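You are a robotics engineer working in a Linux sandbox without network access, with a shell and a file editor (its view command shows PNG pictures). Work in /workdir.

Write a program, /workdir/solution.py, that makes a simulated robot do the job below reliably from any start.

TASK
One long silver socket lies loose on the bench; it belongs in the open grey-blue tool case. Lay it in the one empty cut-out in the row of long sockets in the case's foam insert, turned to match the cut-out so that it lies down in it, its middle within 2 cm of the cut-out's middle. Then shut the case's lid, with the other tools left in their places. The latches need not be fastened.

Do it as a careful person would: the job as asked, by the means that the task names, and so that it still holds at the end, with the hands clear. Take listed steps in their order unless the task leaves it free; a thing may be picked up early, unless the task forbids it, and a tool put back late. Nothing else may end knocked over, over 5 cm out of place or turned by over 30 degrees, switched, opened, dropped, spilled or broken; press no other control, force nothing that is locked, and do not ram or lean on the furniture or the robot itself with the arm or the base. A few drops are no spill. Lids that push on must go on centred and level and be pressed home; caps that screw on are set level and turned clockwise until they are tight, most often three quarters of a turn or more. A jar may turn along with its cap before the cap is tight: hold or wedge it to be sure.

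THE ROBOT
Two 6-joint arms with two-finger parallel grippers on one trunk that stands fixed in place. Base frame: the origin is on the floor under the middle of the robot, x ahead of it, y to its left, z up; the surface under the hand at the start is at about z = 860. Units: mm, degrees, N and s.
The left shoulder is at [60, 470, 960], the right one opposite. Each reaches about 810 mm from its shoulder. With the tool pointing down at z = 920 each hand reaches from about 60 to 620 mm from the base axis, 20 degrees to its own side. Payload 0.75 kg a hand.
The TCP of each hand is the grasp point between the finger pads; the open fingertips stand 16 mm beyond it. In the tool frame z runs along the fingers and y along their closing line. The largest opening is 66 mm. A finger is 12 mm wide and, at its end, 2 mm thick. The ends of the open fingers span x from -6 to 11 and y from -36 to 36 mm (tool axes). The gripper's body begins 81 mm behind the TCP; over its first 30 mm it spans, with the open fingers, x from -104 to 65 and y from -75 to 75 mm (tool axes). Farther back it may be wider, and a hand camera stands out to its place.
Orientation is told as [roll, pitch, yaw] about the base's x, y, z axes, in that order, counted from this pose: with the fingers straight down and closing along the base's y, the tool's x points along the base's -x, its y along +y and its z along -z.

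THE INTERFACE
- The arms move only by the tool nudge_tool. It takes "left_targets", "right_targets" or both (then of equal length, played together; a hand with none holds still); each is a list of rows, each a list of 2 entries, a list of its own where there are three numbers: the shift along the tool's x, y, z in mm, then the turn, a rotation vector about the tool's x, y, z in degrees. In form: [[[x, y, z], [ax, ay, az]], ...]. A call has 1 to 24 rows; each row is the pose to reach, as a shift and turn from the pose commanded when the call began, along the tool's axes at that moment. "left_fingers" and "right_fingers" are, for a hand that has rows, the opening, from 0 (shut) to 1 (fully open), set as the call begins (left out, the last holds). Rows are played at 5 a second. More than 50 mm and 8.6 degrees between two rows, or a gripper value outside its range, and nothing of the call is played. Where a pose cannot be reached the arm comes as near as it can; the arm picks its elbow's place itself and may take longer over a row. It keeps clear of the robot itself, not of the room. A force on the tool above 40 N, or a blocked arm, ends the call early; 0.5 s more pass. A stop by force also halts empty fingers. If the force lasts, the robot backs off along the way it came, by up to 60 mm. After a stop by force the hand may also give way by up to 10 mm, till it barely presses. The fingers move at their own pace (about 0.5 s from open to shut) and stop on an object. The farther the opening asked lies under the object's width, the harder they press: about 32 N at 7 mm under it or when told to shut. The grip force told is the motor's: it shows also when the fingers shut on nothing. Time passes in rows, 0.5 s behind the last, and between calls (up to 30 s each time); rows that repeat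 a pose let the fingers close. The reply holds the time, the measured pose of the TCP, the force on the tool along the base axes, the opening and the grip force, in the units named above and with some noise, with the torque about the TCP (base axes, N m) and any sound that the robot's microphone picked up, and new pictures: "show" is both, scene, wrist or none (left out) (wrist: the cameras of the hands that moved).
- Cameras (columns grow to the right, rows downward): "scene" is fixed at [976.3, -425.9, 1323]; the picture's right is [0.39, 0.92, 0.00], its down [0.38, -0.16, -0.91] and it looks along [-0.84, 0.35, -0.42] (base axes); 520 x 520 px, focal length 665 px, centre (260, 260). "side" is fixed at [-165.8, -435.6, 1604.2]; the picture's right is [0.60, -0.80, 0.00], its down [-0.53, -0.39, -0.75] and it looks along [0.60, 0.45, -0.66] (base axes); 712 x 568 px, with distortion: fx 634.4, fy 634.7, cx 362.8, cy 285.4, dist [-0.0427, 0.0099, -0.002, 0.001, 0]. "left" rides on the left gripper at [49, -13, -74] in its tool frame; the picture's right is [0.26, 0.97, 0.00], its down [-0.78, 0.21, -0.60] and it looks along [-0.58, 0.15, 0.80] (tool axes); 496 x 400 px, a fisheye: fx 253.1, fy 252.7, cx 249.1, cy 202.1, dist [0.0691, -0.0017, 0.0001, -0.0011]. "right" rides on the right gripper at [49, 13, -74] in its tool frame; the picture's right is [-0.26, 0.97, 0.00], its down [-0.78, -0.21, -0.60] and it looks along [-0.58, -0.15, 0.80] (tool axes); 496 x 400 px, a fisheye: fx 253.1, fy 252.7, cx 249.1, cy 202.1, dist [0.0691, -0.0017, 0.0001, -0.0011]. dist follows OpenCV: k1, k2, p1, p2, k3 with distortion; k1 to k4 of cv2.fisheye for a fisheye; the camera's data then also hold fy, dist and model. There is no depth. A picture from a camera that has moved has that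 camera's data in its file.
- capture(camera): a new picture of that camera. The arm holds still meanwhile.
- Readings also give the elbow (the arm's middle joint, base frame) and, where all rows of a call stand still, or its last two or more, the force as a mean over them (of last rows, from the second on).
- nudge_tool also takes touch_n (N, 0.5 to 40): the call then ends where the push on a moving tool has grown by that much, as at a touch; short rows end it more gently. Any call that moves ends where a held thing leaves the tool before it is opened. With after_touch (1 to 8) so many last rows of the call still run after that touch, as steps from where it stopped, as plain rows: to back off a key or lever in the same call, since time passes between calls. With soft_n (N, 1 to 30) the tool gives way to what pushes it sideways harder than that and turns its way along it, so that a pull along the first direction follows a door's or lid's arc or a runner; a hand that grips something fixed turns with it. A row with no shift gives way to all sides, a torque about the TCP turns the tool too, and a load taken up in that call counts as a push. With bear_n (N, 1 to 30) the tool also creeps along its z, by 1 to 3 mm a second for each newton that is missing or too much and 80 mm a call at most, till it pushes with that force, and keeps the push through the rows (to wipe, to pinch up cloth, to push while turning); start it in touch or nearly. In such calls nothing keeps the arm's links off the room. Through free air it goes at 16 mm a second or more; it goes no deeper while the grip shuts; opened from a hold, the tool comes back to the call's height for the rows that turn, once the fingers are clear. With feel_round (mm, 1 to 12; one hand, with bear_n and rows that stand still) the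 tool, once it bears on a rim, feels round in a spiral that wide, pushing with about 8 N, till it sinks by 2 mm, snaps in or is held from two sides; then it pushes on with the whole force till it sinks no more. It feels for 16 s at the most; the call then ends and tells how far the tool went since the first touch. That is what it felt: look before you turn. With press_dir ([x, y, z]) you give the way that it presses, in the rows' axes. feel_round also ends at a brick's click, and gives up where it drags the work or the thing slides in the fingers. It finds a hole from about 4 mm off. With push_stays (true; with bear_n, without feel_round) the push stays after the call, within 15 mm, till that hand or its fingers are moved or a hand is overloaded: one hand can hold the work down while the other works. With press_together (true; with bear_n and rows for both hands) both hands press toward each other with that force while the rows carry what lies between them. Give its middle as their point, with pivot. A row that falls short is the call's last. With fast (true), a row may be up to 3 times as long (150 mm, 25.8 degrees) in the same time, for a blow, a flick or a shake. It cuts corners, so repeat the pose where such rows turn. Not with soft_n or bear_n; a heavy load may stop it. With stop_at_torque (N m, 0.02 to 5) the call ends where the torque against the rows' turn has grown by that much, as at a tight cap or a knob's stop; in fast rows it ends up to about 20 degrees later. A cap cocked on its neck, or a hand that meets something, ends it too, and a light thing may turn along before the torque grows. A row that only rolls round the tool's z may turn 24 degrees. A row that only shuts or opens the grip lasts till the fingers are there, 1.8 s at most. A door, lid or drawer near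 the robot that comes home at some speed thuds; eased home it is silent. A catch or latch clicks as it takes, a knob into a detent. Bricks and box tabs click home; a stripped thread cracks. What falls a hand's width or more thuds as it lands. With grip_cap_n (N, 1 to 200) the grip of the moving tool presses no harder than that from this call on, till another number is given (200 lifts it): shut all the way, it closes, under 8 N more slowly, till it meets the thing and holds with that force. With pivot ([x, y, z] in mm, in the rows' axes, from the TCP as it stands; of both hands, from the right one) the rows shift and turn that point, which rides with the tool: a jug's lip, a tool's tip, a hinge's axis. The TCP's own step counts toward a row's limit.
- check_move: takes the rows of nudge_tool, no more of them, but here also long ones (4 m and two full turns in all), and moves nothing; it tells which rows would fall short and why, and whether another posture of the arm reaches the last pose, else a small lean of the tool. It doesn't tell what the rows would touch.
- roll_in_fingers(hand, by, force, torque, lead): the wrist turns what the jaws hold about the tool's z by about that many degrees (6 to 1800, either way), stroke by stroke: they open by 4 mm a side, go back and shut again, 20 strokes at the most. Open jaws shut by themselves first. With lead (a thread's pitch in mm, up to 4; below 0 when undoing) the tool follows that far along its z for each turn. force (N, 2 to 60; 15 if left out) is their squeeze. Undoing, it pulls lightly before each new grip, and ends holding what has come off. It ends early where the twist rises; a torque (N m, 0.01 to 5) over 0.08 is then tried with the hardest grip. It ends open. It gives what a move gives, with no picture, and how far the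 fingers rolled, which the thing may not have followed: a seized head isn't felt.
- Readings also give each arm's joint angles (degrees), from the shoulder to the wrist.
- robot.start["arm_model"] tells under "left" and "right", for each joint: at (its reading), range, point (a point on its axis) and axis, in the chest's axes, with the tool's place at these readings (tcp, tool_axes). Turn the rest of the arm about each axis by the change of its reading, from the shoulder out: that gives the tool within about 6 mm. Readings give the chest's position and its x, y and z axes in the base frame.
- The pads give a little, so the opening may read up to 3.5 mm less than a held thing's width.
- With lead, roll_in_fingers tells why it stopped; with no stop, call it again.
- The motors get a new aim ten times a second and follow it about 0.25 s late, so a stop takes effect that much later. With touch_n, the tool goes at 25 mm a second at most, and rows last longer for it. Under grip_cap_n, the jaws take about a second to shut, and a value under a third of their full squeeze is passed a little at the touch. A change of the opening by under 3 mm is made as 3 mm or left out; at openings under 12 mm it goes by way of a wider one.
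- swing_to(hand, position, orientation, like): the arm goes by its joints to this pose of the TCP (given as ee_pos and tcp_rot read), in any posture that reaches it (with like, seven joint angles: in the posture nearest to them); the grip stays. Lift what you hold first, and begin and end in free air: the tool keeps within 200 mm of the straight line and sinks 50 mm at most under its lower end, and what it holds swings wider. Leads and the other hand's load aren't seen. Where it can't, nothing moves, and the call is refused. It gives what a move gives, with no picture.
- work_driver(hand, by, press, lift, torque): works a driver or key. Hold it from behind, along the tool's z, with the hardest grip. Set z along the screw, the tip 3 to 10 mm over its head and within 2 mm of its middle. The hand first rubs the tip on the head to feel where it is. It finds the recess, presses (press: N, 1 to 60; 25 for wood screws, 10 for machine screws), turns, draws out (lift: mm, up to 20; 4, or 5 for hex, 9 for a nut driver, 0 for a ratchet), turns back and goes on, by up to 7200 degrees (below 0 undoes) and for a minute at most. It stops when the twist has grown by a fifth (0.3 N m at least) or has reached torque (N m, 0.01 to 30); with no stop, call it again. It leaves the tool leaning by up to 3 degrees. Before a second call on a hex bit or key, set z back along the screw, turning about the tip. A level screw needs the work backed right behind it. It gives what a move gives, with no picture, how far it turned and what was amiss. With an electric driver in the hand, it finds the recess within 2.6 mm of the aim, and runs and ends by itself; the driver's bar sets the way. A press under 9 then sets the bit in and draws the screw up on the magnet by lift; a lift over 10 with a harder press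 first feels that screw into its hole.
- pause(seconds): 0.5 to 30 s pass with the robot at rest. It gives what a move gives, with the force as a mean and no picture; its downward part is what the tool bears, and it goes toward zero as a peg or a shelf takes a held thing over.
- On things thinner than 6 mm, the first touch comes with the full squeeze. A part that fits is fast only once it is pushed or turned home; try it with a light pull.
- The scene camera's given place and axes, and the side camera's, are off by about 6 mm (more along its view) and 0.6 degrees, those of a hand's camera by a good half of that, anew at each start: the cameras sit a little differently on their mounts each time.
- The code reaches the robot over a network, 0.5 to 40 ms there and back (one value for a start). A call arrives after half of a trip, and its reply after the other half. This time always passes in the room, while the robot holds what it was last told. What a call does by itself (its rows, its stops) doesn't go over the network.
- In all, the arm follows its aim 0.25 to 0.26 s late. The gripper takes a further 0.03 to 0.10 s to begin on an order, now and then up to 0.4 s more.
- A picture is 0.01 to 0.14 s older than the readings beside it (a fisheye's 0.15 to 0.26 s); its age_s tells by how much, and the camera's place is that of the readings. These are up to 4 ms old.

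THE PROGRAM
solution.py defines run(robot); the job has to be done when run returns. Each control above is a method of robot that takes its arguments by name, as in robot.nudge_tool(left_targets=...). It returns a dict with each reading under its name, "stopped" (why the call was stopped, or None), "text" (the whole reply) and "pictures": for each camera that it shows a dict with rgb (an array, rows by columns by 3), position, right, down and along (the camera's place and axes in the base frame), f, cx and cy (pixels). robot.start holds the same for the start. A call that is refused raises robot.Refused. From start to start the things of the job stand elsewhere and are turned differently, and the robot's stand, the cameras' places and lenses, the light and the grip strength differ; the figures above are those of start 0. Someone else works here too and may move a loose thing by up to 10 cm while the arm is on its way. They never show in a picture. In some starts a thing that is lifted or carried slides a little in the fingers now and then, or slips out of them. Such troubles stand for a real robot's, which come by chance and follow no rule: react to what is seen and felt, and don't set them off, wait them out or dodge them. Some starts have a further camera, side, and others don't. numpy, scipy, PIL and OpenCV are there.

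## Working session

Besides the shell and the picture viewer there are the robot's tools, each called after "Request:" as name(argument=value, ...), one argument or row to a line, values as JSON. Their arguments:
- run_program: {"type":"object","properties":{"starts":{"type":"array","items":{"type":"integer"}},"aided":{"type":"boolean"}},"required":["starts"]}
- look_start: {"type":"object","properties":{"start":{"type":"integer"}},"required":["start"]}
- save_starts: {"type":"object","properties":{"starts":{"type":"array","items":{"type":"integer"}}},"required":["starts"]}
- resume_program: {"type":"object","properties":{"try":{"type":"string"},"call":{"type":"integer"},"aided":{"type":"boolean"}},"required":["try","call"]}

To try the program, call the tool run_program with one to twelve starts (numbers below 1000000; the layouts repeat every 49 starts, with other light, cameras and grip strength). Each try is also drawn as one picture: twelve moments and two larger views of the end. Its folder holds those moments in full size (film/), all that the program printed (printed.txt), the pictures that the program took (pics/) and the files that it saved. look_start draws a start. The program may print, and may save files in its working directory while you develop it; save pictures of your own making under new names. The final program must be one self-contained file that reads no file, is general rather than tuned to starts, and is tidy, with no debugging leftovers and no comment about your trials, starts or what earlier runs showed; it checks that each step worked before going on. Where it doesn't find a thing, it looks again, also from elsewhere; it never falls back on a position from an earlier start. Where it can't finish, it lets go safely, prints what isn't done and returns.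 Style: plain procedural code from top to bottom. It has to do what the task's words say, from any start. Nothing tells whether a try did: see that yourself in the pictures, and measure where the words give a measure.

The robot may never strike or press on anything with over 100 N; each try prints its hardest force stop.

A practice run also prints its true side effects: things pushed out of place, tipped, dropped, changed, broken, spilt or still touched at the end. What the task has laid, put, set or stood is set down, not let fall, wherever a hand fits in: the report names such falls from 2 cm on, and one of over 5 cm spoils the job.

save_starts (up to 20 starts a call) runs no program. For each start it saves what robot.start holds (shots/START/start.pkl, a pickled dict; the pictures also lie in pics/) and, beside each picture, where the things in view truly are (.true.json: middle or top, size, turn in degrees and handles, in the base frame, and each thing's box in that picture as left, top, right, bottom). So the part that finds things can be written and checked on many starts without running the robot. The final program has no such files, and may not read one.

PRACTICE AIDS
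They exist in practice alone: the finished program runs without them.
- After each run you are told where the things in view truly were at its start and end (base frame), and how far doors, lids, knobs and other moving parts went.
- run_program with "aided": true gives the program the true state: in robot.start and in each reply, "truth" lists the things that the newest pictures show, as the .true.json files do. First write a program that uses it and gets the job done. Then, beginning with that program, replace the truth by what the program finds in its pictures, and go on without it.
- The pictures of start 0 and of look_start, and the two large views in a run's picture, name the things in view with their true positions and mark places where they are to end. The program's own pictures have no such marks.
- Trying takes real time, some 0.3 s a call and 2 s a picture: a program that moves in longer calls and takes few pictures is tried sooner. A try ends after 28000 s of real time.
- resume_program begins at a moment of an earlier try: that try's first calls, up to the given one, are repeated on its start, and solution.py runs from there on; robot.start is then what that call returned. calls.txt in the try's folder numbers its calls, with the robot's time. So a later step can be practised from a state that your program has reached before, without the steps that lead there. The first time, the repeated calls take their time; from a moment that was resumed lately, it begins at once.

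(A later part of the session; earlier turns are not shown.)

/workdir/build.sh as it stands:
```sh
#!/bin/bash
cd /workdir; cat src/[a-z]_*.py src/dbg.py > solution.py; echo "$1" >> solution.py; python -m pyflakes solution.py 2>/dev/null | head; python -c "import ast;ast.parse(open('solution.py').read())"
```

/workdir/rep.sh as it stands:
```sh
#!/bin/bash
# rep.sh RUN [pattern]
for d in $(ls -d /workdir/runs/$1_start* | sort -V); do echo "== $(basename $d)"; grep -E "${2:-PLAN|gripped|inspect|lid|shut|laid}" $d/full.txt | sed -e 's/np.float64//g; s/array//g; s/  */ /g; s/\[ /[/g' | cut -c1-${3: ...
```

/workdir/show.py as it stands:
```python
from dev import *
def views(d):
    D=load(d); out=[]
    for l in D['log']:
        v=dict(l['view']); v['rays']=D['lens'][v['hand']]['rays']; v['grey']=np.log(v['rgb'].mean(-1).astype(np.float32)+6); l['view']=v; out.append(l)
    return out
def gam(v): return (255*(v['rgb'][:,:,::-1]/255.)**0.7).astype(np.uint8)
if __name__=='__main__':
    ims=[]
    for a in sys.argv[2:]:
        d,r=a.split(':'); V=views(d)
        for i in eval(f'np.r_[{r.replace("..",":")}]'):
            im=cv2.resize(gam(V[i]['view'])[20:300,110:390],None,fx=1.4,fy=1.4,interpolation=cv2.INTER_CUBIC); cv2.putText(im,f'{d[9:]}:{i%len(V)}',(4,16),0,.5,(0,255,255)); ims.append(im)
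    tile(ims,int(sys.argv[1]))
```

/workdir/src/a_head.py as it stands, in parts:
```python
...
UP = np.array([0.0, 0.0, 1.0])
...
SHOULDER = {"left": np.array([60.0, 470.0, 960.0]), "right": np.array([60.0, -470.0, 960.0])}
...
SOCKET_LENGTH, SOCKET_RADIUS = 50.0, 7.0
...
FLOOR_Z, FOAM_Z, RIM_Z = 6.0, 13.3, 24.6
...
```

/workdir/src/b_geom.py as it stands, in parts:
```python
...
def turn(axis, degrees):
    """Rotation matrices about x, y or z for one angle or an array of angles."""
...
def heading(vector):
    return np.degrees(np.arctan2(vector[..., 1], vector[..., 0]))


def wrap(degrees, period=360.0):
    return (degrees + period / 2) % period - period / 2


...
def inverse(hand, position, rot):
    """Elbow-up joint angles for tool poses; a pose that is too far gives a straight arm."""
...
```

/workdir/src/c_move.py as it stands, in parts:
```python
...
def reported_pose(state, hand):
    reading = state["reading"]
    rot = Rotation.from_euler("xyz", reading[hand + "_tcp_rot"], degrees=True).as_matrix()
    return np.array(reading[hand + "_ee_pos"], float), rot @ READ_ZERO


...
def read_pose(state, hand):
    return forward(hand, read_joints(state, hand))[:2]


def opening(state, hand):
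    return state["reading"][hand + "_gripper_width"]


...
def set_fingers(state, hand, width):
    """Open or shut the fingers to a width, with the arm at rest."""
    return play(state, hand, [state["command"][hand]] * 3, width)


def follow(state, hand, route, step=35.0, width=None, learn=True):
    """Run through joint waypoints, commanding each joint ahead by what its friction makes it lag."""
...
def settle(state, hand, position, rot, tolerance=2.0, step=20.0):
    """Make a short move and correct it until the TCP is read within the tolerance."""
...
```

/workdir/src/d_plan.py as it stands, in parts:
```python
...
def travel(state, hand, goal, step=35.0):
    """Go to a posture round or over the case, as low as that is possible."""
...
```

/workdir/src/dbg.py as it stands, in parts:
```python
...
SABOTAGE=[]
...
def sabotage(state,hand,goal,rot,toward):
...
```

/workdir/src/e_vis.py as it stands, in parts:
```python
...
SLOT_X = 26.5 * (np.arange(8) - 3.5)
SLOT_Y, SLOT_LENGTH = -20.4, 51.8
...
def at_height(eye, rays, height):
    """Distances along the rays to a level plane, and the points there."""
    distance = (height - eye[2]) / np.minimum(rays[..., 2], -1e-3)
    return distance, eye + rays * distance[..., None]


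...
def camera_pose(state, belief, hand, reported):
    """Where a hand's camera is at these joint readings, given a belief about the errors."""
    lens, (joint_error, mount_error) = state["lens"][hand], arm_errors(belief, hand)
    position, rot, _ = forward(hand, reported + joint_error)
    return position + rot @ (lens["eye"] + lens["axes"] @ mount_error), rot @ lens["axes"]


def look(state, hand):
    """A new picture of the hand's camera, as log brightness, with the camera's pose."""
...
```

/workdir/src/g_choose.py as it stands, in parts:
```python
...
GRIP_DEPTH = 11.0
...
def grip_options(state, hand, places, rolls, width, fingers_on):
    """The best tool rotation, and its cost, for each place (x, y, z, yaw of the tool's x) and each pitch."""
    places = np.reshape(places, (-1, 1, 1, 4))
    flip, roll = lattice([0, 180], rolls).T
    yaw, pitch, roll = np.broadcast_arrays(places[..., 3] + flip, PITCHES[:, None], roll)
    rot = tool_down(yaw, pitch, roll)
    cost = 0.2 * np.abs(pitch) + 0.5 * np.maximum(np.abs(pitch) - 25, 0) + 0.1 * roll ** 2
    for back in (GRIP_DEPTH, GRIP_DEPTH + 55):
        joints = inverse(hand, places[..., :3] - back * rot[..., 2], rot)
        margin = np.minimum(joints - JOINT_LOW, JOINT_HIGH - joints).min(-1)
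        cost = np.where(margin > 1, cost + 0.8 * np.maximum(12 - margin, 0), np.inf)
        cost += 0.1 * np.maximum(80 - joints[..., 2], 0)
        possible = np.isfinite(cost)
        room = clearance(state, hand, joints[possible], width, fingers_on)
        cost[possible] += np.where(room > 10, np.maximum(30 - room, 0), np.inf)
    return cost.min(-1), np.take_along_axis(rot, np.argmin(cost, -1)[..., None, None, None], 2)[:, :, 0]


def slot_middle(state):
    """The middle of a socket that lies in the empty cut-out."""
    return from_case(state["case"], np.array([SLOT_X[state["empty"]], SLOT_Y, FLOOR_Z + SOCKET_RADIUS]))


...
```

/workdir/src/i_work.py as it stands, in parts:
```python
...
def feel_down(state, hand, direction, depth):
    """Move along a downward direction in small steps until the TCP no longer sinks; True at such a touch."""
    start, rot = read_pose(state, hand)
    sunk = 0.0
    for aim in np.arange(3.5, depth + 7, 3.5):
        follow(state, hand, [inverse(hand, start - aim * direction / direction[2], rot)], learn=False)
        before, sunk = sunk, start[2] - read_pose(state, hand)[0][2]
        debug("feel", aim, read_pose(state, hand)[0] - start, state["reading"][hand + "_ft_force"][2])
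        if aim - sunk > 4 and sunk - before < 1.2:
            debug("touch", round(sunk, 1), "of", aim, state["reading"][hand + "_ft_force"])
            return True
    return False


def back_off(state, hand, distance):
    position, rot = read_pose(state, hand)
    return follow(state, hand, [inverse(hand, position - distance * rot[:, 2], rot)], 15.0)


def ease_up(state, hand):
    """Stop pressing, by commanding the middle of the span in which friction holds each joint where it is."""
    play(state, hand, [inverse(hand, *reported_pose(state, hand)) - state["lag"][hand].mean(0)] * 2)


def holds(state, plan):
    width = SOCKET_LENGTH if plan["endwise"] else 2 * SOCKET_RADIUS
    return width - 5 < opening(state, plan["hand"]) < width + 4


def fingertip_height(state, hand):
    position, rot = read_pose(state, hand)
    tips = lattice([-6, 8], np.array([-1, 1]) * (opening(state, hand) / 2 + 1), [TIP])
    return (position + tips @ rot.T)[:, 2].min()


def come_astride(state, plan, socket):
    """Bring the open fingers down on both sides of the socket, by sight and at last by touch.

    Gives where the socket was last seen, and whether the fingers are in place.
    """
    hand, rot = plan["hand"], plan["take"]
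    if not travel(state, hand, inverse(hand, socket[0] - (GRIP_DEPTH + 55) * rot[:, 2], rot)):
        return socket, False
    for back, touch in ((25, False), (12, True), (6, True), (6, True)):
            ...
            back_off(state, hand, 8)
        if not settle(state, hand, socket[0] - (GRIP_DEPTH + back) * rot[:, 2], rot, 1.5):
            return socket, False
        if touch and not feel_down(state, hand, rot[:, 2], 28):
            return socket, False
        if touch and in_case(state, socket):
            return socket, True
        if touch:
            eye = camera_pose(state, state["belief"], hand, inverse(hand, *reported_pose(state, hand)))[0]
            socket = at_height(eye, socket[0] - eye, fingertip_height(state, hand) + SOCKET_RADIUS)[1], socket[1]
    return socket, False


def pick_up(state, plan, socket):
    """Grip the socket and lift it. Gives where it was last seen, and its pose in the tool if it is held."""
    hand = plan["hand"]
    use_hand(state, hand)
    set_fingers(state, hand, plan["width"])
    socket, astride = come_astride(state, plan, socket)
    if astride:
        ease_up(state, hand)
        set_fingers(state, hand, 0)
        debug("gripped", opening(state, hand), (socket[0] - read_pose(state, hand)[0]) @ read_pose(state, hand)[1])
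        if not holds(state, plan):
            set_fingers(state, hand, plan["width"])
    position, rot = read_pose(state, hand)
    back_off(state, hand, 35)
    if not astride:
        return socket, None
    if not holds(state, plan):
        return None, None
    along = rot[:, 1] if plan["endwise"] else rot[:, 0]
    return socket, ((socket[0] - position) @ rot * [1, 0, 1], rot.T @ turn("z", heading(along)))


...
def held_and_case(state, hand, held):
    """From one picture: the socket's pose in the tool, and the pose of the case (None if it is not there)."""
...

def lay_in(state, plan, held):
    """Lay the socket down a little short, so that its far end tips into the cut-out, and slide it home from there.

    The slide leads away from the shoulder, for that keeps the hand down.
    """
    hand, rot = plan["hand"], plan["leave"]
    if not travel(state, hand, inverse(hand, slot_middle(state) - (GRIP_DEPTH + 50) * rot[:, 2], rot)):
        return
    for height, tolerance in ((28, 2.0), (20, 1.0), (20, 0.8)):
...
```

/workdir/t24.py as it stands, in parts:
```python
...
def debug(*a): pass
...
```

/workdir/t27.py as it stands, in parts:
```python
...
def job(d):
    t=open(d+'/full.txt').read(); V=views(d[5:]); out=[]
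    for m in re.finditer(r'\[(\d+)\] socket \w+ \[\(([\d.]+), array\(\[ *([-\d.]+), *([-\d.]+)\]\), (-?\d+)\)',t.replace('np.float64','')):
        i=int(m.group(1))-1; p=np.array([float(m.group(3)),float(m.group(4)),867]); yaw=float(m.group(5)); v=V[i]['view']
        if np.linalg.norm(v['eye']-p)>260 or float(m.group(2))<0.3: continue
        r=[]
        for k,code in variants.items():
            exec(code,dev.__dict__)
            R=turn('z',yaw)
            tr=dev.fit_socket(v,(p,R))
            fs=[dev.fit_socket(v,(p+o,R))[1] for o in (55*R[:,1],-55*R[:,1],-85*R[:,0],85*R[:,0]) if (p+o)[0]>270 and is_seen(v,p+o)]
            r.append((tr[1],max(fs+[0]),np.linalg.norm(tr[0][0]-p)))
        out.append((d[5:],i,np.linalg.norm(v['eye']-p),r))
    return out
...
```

Request:
run_program(
  starts=[10,6,14,15],
)

```text
start 10: the program ran to its end; ended at 170 s after 94 calls; force stops 0; side effects: none; picture: runs/014_start10/film.png
truly, at the start (base frame, mm): 10 mm deep socket middle [335.0, 50.0, 867.0], turned -90.0 degrees; tool case foam top [334.0, -265.0, 874.0], turned -48.0 degrees; tool case lid middle [403.0, -202.0, 933.0], turned to 105.0 degrees (shut 0.0, open 105.0); tool case left latch middle [374.0, -163.0, 1006.0], turned to 80.0 degrees (shut 0.0, open 80.0); tool case right latch middle [439.0, -234.0, 1006.0], turned to 80.0 degrees (shut 0.0, open 80.0); 9 mm deep socket middle [326.0, -290.0, 872.0], turned -48.0 degrees; 11 mm deep socket middle [290.0, -250.0, 874.0], turned -48.0 degrees; 8 mm deep socket middle [344.0, -309.0, 872.0], turned -48.0 degrees; 12 mm deep socket middle [273.0, -232.0, 874.0], turned -48.0 degrees; tee handle head middle [315.0, -224.0, 875.0], slid to -0.0 (shut 0.0, open 47.0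); 7 mm deep socket middle [362.0, -329.0, 872.0], turned -47.0 degrees; tool case middle [333.0, -266.0, 872.0], turned -48.0 degrees; sliding tee handle middle [315.0, -224.0, 872.0], turned -48.0 degrees; 13 mm deep socket middle [255.0, -212.0, 875.0], turned -48.0 degrees; spinner handle middle [343.0, -223.0, 877.0], turned -137.0 degrees; 6 mm deep socket middle [380.0, -348.0, 872.0], turned -47.0 degrees
truly, at the end (base frame, mm): 10 mm deep socket middle [313.0, -269.0, 873.0], turned -47.0 degrees; tool case foam top [338.0, -264.0, 874.0], turned -47.0 degrees; tool case lid middle [338.0, -264.0, 904.0], turned to -0.0 degrees (shut 0.0, open 105.0); tool case right latch middle [318.0, -347.0, 890.0], turned to 79.5 degrees (shut 0.0, open 80.0); 6 mm deep socket middle [384.0, -346.0, 872.0], turned -47.0 degrees; 7 mm deep socket middle [366.0, -327.0, 872.0], turned -47.0 degrees; tool case left latch middle [253.0, -277.0, 890.0], turned to 79.5 degrees (shut 0.0, open 80.0); 8 mm deep socket middle [348.0, -307.0, 872.0], turned -47.0 degrees; 9 mm deep socket middle [330.0, -288.0, 872.0], turned -47.0 degrees; tool case middle [337.0, -265.0, 872.0], turned -47.0 degrees; 11 mm deep socket middle [294.0, -249.0, 874.0], turned -47.0 degrees; 12 mm deep socket middle [277.0, -231.0, 874.0], turned -47.0 degrees; sliding tee handle middle [318.0, -223.0, 872.0], turned -47.0 degrees; 13 mm deep socket middle [259.0, -211.0, 875.0], turned -47.0 degrees; spinner handle middle [346.0, -221.0, 877.0], turned -137.0 degrees; parts tray middle [550.0, 335.0, 870.0], turned -94.0 degrees
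truly, parts that move: tool case lid turns from 0 (shut) to 105 (open) degrees: 105 at the start, -0 to 105 on the way, -0 at the end; tool case left latch turns from 0 (shut) to 80 (open) degrees: 80 at the start, 79.5 to 80 on the way, 79.5 at the end; tool case right latch turns from 0 (shut) to 80 (open) degrees: 80 at the start, 79.5 to 80 on the way, 79.5 at the end; tee handle head slides from 0 (shut) to 47 (open) mm: -0 at the start, -0 to -0 on the way, -0 at the end; universal joint tip turns from 0 (shut) to 40 (open) degrees: 0 at the start, 0 to 0 on the way, 0 at the end; universal joint cross turns from 0 (shut) to 40 (open) degrees: 0 at the start, 0 to 0 on the way, -0 at the end; breaker bar head turns from 0 (shut) to 90 (open) degrees: -0 at the start, -0 to -0 on the way, -0 at the end; ratchet drive square turns from 0 (shut) to 360 (open) degrees: -0 at the start, -0 to -0 on the way, -0 at the end

start 6: the program ran to its end; ended at 194 s after 121 calls; force stops 0; side effects: none; picture: runs/014_start6/film.png
truly, at the start (base frame, mm): 10 mm deep socket middle [335.0, 100.0, 867.0], turned -90.0 degrees; tool case foam top [442.0, -277.0, 874.0], turned -52.0 degrees; tool case lid middle [515.0, -219.0, 933.0], turned to 105.0 degrees (shut 0.0, open 105.0); tool case right latch middle [549.0, -254.0, 1006.0], turned to 80.0 degrees (shut 0.0, open 80.0); tool case left latch middle [489.0, -179.0, 1006.0], turned to 80.0 degrees (shut 0.0, open 80.0); 9 mm deep socket middle [433.0, -301.0, 872.0], turned -52.0 degrees; 8 mm deep socket middle [449.0, -322.0, 872.0], turned -52.0 degrees; 11 mm deep socket middle [399.0, -259.0, 874.0], turned -52.0 degrees; 12 mm deep socket middle [384.0, -239.0, 874.0],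 turned -52.0 degrees; 7 mm deep socket middle [465.0, -343.0, 872.0], turned -52.0 degrees; tool case middle [441.0, -278.0, 872.0], turned -52.0 degrees; 13 mm deep socket middle [367.0, -219.0, 875.0], turned -52.0 degrees; 6 mm deep socket middle [482.0, -364.0, 872.0], turned -52.0 degrees; tee handle head middle [426.0, -235.0, 875.0], slid to -0.0 (shut 0.0, open 47.0); sliding tee handle middle [426.0, -235.0, 872.0], turned -52.0 degrees; spinner handle middle [454.0, -236.0, 877.0], turned -142.0 degrees
truly, at the end (base frame, mm): 10 mm deep socket middle [419.0, -276.0, 873.0], turned -52.0 degrees; tool case foam top [444.0, -274.0, 874.0], turned -52.0 degrees; tool case lid middle [444.0, -274.0, 904.0], turned to -0.0 degrees (shut 0.0, open 105.0); tool case right latch middle [418.0, -356.0, 890.0], turned to 79.6 degrees (shut 0.0, open 80.0); tool case left latch middle [359.0, -280.0, 890.0], turned to 79.6 degrees (shut 0.0, open 80.0); 11 mm deep socket middle [402.0, -255.0, 873.0], turned -52.0 degrees; 12 mm deep socket middle [386.0, -236.0, 874.0], turned -52.0 degrees; tool case middle [443.0, -275.0, 872.0], turned -52.0 degrees; 13 mm deep socket middle [370.0, -215.0, 875.0], turned -52.0 degrees; parts tray middle [550.0, 385.0, 870.0], turned -94.0 degrees; stop bracket middle [640.0, 527.0, 885.0], turned -90.0 degrees; microfibre cloth middle [620.0, -561.0, 866.0], its own corners [[508.0, -482.0, 863.0], [534.0, -655.0, 863.0], [731.0, -638.0, 864.0], [706.0, -453.0, 863.0]], 95% lying open
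truly, parts that move: tool case lid turns from 0 (shut) to 105 (open) degrees: 105 at the start, -0 to 105 on the way, -0 at the end; tool case right latch turns from 0 (shut) to 80 (open) degrees: 80 at the start, 79.6 to 80 on the way, 79.6 at the end; tool case left latch turns from 0 (shut) to 80 (open) degrees: 80 at the start, 79.6 to 80 on the way, 79.6 at the end; tee handle head slides from 0 (shut) to 47 (open) mm: -0 at the start, -0 to -0 on the way, -0 at the end; universal joint cross turns from 0 (shut) to 40 (open) degrees: 0 at the start, 0 to 0 on the way, -0 at the end; breaker bar head turns from 0 (shut) to 90 (open) degrees: -0 at the start, -0 to -0 on the way, -0 at the end; ratchet drive square turns from 0 (shut) to 360 (open) degrees: -0 at the start, -0 to -0 on the way, -0 at the end; ratchet reversing dial turns from -25 (shut) to 25 (open) degrees: 25 at the start, 25 to 25 on the way, 25 at the end

start 14: the program ran to its end; ended at 149 s after 87 calls; force stops 0; side effects: none; picture: runs/014_start14/film.png
truly, at the start (base frame, mm): 10 mm deep socket middle [335.0, 50.0, 867.0], turned -90.0 degrees; tool case foam top [454.0, -228.0, 874.0], turned -121.0 degrees; tool case lid middle [534.0, -276.0, 933.0], turned to 105.0 degrees (shut 0.0, open 105.0); tool case right latch middle [514.0, -320.0, 1006.0], turned to 80.0 degrees (shut 0.0, open 80.0); tool case left latch middle [563.0, -237.0, 1006.0], turned to 80.0 degrees (shut 0.0, open 80.0); 6 mm deep socket middle [387.0, -296.0, 872.0], turned -121.0 degrees; universal joint tip middle [440.0, -323.0, 872.0], turned to 0.0 degrees (shut 0.0, open 40.0); universal joint middle [450.0, -306.0, 872.0], turned -13.0 degrees; 7 mm deep socket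 middle [401.0, -273.0, 872.0], turned -121.0 degrees; 8 mm deep socket middle [415.0, -251.0, 872.0], turned -121.0 degrees; 9 mm deep socket middle [428.0, -228.0, 872.0], turned -121.0 degrees; tool case middle [452.0, -227.0, 872.0], turned -121.0 degrees; parts tray middle [550.0, 335.0, 870.0], turned -94.0 degrees; tee handle head middle [488.0, -198.0, 875.0], slid to -0.0 (shut 0.0, open 47.0); 11 mm deep socket middle [456.0, -181.0, 874.0], turned -121.0 degrees; sliding tee handle middle [488.0, -198.0, 872.0], turned -121.0 degrees
truly, at the end (base frame, mm): 10 mm deep socket middle [442.0, -205.0, 873.0], turned -121.0 degrees; tool case foam top [455.0, -229.0, 874.0], turned -121.0 degrees; tool case lid middle [455.0, -229.0, 904.0], turned to -0.0 degrees (shut 0.0, open 105.0); 6 mm deep socket middle [388.0, -297.0, 872.0], turned -121.0 degrees; tool case right latch middle [369.0, -234.0, 890.0], turned to 79.8 degrees (shut 0.0, open 80.0); 7 mm deep socket middle [402.0, -274.0, 872.0], turned -121.0 degrees; 8 mm deep socket middle [415.0, -251.0, 872.0], turned -121.0 degrees; 9 mm deep socket middle [429.0, -229.0, 872.0], turned -121.0 degrees; tool case middle [453.0, -228.0, 872.0], turned -121.0 degrees; parts tray middle [550.0, 335.0, 870.0], turned -94.0 degrees; tool case left latch middle [418.0, -151.0, 890.0], turned to 79.8 degrees (shut 0.0, open 80.0); 11 mm deep socket middle [456.0, -182.0, 874.0], turned -121.0 degrees; 12 mm deep socket middle [469.0, -161.0, 874.0], turned -121.0 degrees; 13 mm deep socket middle [483.0, -138.0, 875.0], turned -121.0 degrees; right bracket screw middle [637.0, 462.0, 873.0], turned -90.0 degrees; stop bracket middle [640.0, 477.0, 885.0], turned -90.0 degrees
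truly, parts that move: tool case lid turns from 0 (shut) to 105 (open) degrees: 105 at the start, -0 to 105 on the way, -0 at the end; tool case right latch turns from 0 (shut) to 80 (open) degrees: 80 at the start, 79.8 to 80 on the way, 79.8 at the end; tool case left latch turns from 0 (shut) to 80 (open) degrees: 80 at the start, 79.8 to 80 on the way, 79.8 at the end; universal joint tip turns from 0 (shut) to 40 (open) degrees: 0 at the start, 0 to 0 on the way, 0 at the end; tee handle head slides from 0 (shut) to 47 (open) mm: -0 at the start, -0 to -0 on the way, -0 at the end; universal joint cross turns from 0 (shut) to 40 (open) degrees: 0 at the start, 0 to 0 on the way, -0 at the end; breaker bar head turns from 0 (shut) to 90 (open) degrees: -0 at the start, -0 to -0 on the way, -0 at the end; ratchet drive square turns from 0 (shut) to 360 (open) degrees: -0 at the start, -0 to -0 on the way, -0 at the end

start 15: the program ran to its end; ended at 274 s after 189 calls; force stops 0; side effects: none; picture: runs/014_start15/film.png
truly, at the start (base frame, mm): 10 mm deep socket middle [335.0, 100.0, 867.0], turned -90.0 degrees; tool case foam top [350.0, -216.0, 874.0], turned -112.0 degrees; tool case lid middle [436.0, -251.0, 933.0], turned to 105.0 degrees (shut 0.0, open 105.0); tool case right latch middle [423.0, -298.0, 1006.0], turned to 80.0 degrees (shut 0.0, open 80.0); tool case left latch middle [459.0, -209.0, 1006.0], turned to 80.0 degrees (shut 0.0, open 80.0); universal joint tip middle [350.0, -312.0, 872.0], turned to 0.0 degrees (shut 0.0, open 40.0); universal joint middle [358.0, -293.0, 872.0], turned -5.0 degrees; 6 mm deep socket middle [294.0, -293.0, 872.0], turned -112.0 degrees; 7 mm deep socket middle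 [304.0, -269.0, 872.0], turned -112.0 degrees; 8 mm deep socket middle [314.0, -244.0, 872.0], turned -113.0 degrees; 9 mm deep socket middle [324.0, -220.0, 872.0], turned -113.0 degrees; tool case middle [348.0, -215.0, 872.0], turned -112.0 degrees; tee handle head middle [379.0, -181.0, 875.0], slid to -0.0 (shut 0.0, open 47.0); sliding tee handle middle [379.0, -181.0, 872.0], turned -112.0 degrees; 11 mm deep socket middle [345.0, -170.0, 874.0], turned -112.0 degrees; spinner handle middle [392.0, -206.0, 877.0], turned 158.0 degrees
truly, at the end (base frame, mm): 10 mm deep socket middle [338.0, -192.0, 873.0], turned -111.0 degrees; tool case foam top [354.0, -213.0, 874.0], turned -111.0 degrees; tool case lid middle [354.0, -213.0, 904.0], turned to -0.0 degrees (shut 0.0, open 105.0); 6 mm deep socket middle [299.0, -290.0, 872.0], turned -111.0 degrees; 7 mm deep socket middle [309.0, -265.0, 872.0], turned -111.0 degrees; tool case right latch middle [270.0, -232.0, 890.0], turned to 79.7 degrees (shut 0.0, open 80.0); 8 mm deep socket middle [319.0, -241.0, 872.0], turned -111.0 degrees; 9 mm deep socket middle [329.0, -216.0, 872.0], turned -111.0 degrees; tool case middle [352.0, -212.0, 872.0], turned -111.0 degrees; parts tray middle [550.0, 385.0, 870.0], turned -94.0 degrees; 11 mm deep socket middle [348.0, -167.0, 874.0], turned -111.0 degrees; tool case left latch middle [305.0, -142.0, 890.0], turned to 79.7 degrees (shut 0.0, open 80.0); 12 mm deep socket middle [358.0, -143.0, 874.0], turned -111.0 degrees; 13 mm deep socket middle [368.0, -118.0, 875.0], turned -111.0 degrees; microfibre cloth middle [620.0, -561.0, 866.0], its own corners [[508.0, -482.0, 863.0], [534.0, -655.0, 863.0], [731.0, -638.0, 864.0], [706.0, -453.0, 863.0]],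 95% lying open; stop bracket middle [640.0, 527.0, 885.0], turned -90.0 degrees
truly, parts that move: tool case lid turns from 0 (shut) to 105 (open) degrees: 105 at the start, -0 to 105 on the way, -0 at the end; tool case right latch turns from 0 (shut) to 80 (open) degrees: 80 at the start, 79.7 to 80 on the way, 79.7 at the end; tool case left latch turns from 0 (shut) to 80 (open) degrees: 80 at the start, 79.7 to 80 on the way, 79.7 at the end; universal joint tip turns from 0 (shut) to 40 (open) degrees: 0 at the start, 0 to 0 on the way, 0 at the end; tee handle head slides from 0 (shut) to 47 (open) mm: -0 at the start, -0 to -0 on the way, -0 at the end; universal joint cross turns from 0 (shut) to 40 (open) degrees: 0 at the start, 0 to 0 on the way, -0 at the end; breaker bar head turns from 0 (shut) to 90 (open) degrees: -0 at the start, -0 to -0 on the way, -0 at the end; ratchet drive square turns from 0 (shut) to 360 (open) degrees: -0 at the start, -0 to -0 on the way, -0 at the end
```

```bash
cd /workdir && ./rep.sh 014 "PLAN|slot|down|slid|open|regrip|gripped" 100 | sed 's/ edge.*//; s/ eye.*//'; grep -B7 "\] down" runs/014_start10/full.txt | grep feel | cut -c1-80
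```

```text
== 014_start6
[8] PLAN left 37 False [334. 70. 867.] -2,0,0 60,0,0
[11] gripped 13.1 [-0.1 -0.4 7.8]
[11] PLAN right 11 False None -121,20,0 -142,20,0
[14] gripped 13.1 [0.3 0.1 11.7]
[17] down [0.6 1.3 -13.1]
[17] open [0.7 1.5 -12.9]
[18] regrip [0.6 1.4 -12.9] 13.5 16.3
[18] slid [-0.2 9.6 -12.9] [-1.6 -15.7 0.7] 13.5
[19] slot -1 1.02 shift 0.1 [-26. 26. -26.5 26. -26. 26. ] aside 1.1
== 014_start10
[8] PLAN right 16 False None 180,20,-5 -138,20,0
[11] gripped 13.3 [-1.3 -0.6 13.9]
[14] down [0.2 4.6 -14.9]
[14] open [-0.4 4.7 -14.4]
[15] regrip [0.5 4.6 -14.5] 12.9 22.5
[15] slid [0.1 11.2 -15. ] [-1.3 -14.2 2.9] 13.3
[16] slot -1 1.04 shift -0.2 [-26. 25.5 -26. 25.5 -25.5 26. ] aside 2.8
== 014_start14
[8] PLAN right 16 False None -1,-25,5 -32,-25,0
[11] gripped 13.3 [1. -1.4 13.2]
[14] down [0.3 0.9 -13.6]
[14] open [0.1 1. -13.4]
[15] regrip [0.1 1. -13.4] 13.3 21.4
[15] slid [-1.6 7.4 -13. ] [18.1 -5. 1.5] 13.3
[16] slot -1 1.07 shift -0.2 [-25.5 25.5 -25.5 26. -25. 25.5] aside -2.8
== 014_start15
[8] PLAN left 38 False [342. 70. 867.] -0,0,0 60,0,0
[11] gripped 13.2 [-1.2 -1.9 8. ]
[11] PLAN right 11 False None -120,20,0 157,20,0
[14] gripped 13.2 [0.4 -0.7 9.6]
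[17] down [-1.3 1.1 -9.3]
[17] open [-1.4 1. -9.2]
[18] regrip [-1.3 1. -9.1] 13.2 11.9
[18] slid [-0.6 8.5 -9.4] [10.8 -4.5 3.6] 13.2
[19] slot -6 2.36 shift 5.8 [-18. 30. -26. 26.5 -25.5 26. ] aside -3.9
[20] PLAN right 43 False [342. -20. 867.] -21,-5,0 20,-5,0
[22] gripped 13.2 [-1.9 2.2 9.4]
[22] PLAN right 5 False None 20,-5,0 -22,-5,0
[25] gripped 13.2 [-0.6 0.7 7. ]
[28] down [-2.1 1.1 -10.5]
[28] open [-2.7 1. -9.9]
[29] regrip [-2.5 0.7 -9.9] 13.6 10.9
[29] slid [-2.5 7.2 -9.2] [14.5 -7.1 -0. ] 13.6
[30] slot 1 1.02 shift 0.1 [-25. 26.5 -25.5 27. -25. 26. ] aside -2.5
[14] feel 3.5 [ 0.4  1.8 -3.6] 8.1
[14] feel 7.0 [ 1.2  0.6 -7.7] 7.7
[14] feel 10.5 [ 1.1  2.3 -8.4] 6.5
[14] feel 14.0 [  1.7   1.6 -12.9] 11.7
[14] feel 17.5 [  2.4   1.8 -14.7] 13.7
[14] feel 21.0 [  3.5   2.7 -14.9] 21.3
```

```bash
cd /workdir && sed -n '/PLAN right 11/,/slot/p' runs/014_start15/full.txt | sed -e 's/np.float64//g; s/array//g; s/  */ /g' | grep -E "^\[1[5-8]\]" | grep -v "sight" | cut -c1-110; python show.py 3 014_start15:16,17,28 014_start6:16,17 014_start10:14
```

```text
[15] held 13.2 0.39 [ 1.6 -0.4 9.1] 0.39 [ 1.6 -0.4 9.1]
[15] case 0.59 [ 3.1 7.6 -2.9] [ 0.1 -1.2 -1.3]
[15] dip move [ -1.3 21.8 -23.8]
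[16] held 13.2 0.21 [ 0.2 -0.9 9.5] 0.41 [-2.1 -0.5 10.4]
[16] case 0.61 [ 1.6 7.1 -2.2] [ 0.1 -1. -1.4]
[16] dip move [-2.1 -0.8 -7. ]
[17] held 13.2 0.21 [ 1.6 -0.5 9.1] 0.41 [-1.9 -0.5 10.3]
[17] case 0.58 [ 1.6 8. -1.3] [ 1.2 -1. -1.4]
[17] dip move [0.5 0.4 0.6]
[17] feel 3.5 [ 0.3 0.8 -4.3] 3.6
[17] feel 7.0 [ 0.1 0.9 -7.5] 7.2
[17] feel 10.5 [ 0.8 0.6 -9.7] 9.4
[17] feel 14.0 [ 1. 0.7 -9.8] 14.4
[17] touch 9.8 of 14.0 [-0.7, 1.3, 14.4]
[17] down [-1.3 1.1 -9.3]
[17] open [-1.4 1. -9.2]
[18] regrip [-1.3 1. -9.1] 13.2 11.9
[18] slid [-0.6 8.5 -9.4] [10.8 -4.5 3.6] 13.2
```

View /workdir/v/a.png

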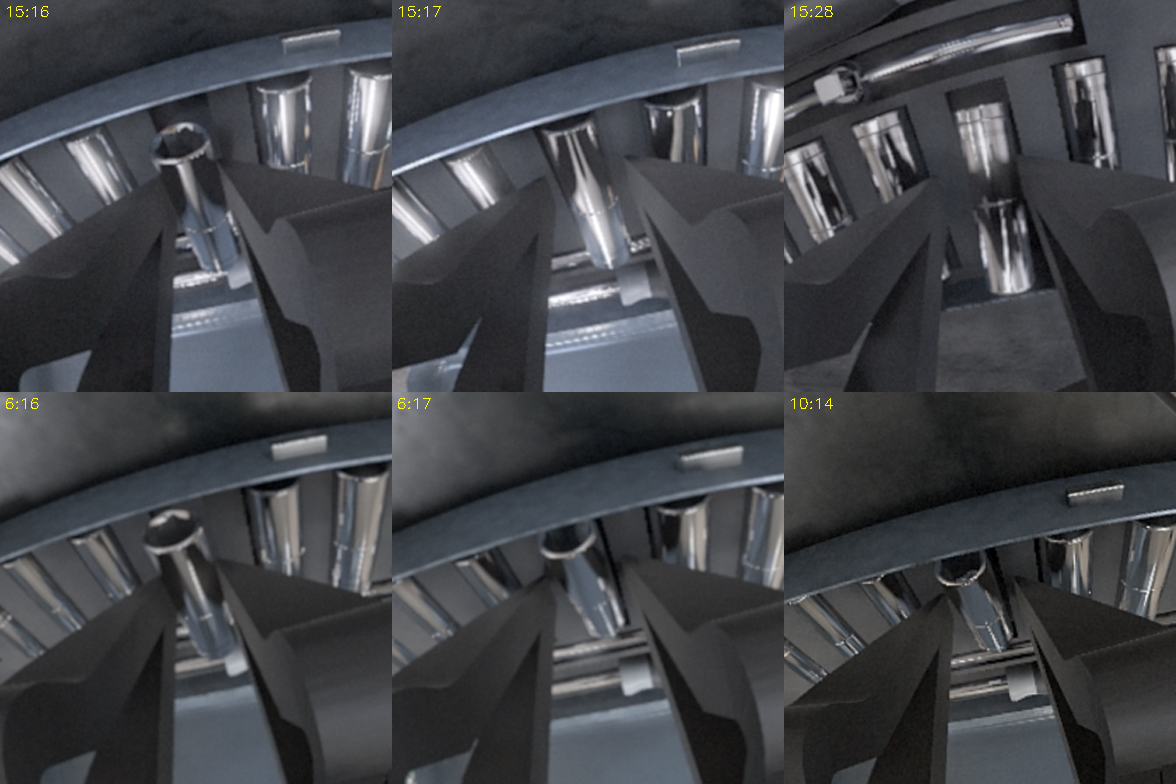

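```bash
cd /workdir && python - <<'E'
p='src/g_choose.py'; s=open(p).read()
s=s.replace('cost = 0.2 * np.abs(pitch) + 0.5','cost = 0.2 * np.abs(pitch) + 0.15 * np.maximum(pitch, 0) + 0.5')
open(p,'w').write(s)

p='src/i_work.py'; s=open(p).read()
s=s.replace('''def come_astride(''','''def camera_place(state, hand):
    return camera_pose(state, state["belief"], hand, inverse(hand, *reported_pose(state, hand)))[0]


def level_with_fingertips(state, hand, socket):
    """The socket's pose moved along the line of sight, so that it lies on what the fingertips touch."""
    eye = camera_place(state, hand)
    return at_height(eye, socket[0] - eye, fingertip_height(state, hand) + SOCKET_RADIUS)[1], socket[1]


def come_astride(''')
s=s.replace('''            eye = camera_pose(state, state["belief"], hand, inverse(hand, *reported_pose(state, hand)))[0]
            socket = at_height(eye, socket[0] - eye, fingertip_height(state, hand) + SOCKET_RADIUS)[1], socket[1]
''','''            socket = level_with_fingertips(state, hand, socket)
''')
s=s.replace('''        set_fingers(state, hand, 0)
''','''        set_fingers(state, hand, 0)
        socket = level_with_fingertips(state, hand, socket)
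''')
s=s.replace('''        debug("feel", aim, read_pose(state, hand)[0] - start, state["reading"][hand + "_ft_force"][2])
''','')
a=s.index('def lay_in')
s=s[:a]+'''def lower_to_foam(state, plan, held):
    """Bring the socket down on the foam over its cut-out, a few millimetres short of the far end.

    Gives the direction toward that end, which is the one away from the shoulder, or None if it failed.
    """
    hand, rot = plan["hand"], plan["leave"]
    if not travel(state, hand, inverse(hand, slot_middle(state) - (GRIP_DEPTH + 50) * rot[:, 2], rot)):
        return None
    for height, tolerance in ((21, 2.0), (13, 1.0), (13, 0.8)):
        held, case = held_and_case(state, hand, held)
        if not (case and holds(state, plan)):
            return None
        on_foam = case[0] + case[1] @ [SLOT_X[state["empty"]], SLOT_Y, FOAM_Z + SOCKET_RADIUS]
        away = case[1][:, 1] * np.sign(case[1][:, 1] @ (on_foam - SHOULDER[hand]))
        rot = turn("z", wrap(heading(away) - heading(rot @ held[1][:, 0]), 180)) @ rot
        goal = on_foam - 4 * away - rot @ held[0]
        hover = goal + height * UP - 1.5 * away
        debug("dip", "move", (hover - read_pose(state, hand)[0]) @ case[1])
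        if not settle(state, hand, hover, rot, tolerance):
            return None
    if SABOTAGE and sabotage(state, hand, hover, rot, away): return None
    sight = on_foam - camera_place(state, hand)
    for last in (False, False, True):
        if not (feel_down(state, hand, -UP, 24) and holds(state, plan)):
            return None
        # A touch higher or lower than expected shows by how much the depth was misjudged along the line of sight.
        miss = read_pose(state, hand)[0] - goal
        beyond = (miss - np.clip(miss[2], -5, 5) * sight / sight[2]) @ away
        debug("down", miss @ case[1], round(beyond, 1))
        if abs(beyond) < 2.5 and miss[2] < 7 or last:
            return away
        hover -= (beyond if miss[2] < 7 else -3) * away
        if not settle(state, hand, hover, rot, 1.0):
            return None


def slide_home(state, hand, away):
    """Let the socket's far end tip into the cut-out, grip it lightly, slide it up to the end wall and let go."""
    ease_up(state, hand)
    set_fingers(state, hand, 21)
    debug("open"); look(state, hand)
    set_fingers(state, hand, 10)
    position, rot = read_pose(state, hand)
    follow(state, hand, [inverse(hand, position + 9 * away - UP, rot)], 3.0, learn=False)
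    debug("slid", (read_pose(state, hand)[0] - position) @ np.c_[np.cross(away, UP), away, UP], opening(state, hand))
    set_fingers(state, hand, 22)
    state["doubt"][18:, 18:] += np.diag([25.0, 25.0, 1.0])
    back_off(state, hand, 50)


def lay_in(state, plan, held):
    away = lower_to_foam(state, plan, held)
    if away is not None:
        slide_home(state, plan["hand"], away)


'''
open(p,'w').write(s)
E
./build.sh ""
```

```text
(no output)
```

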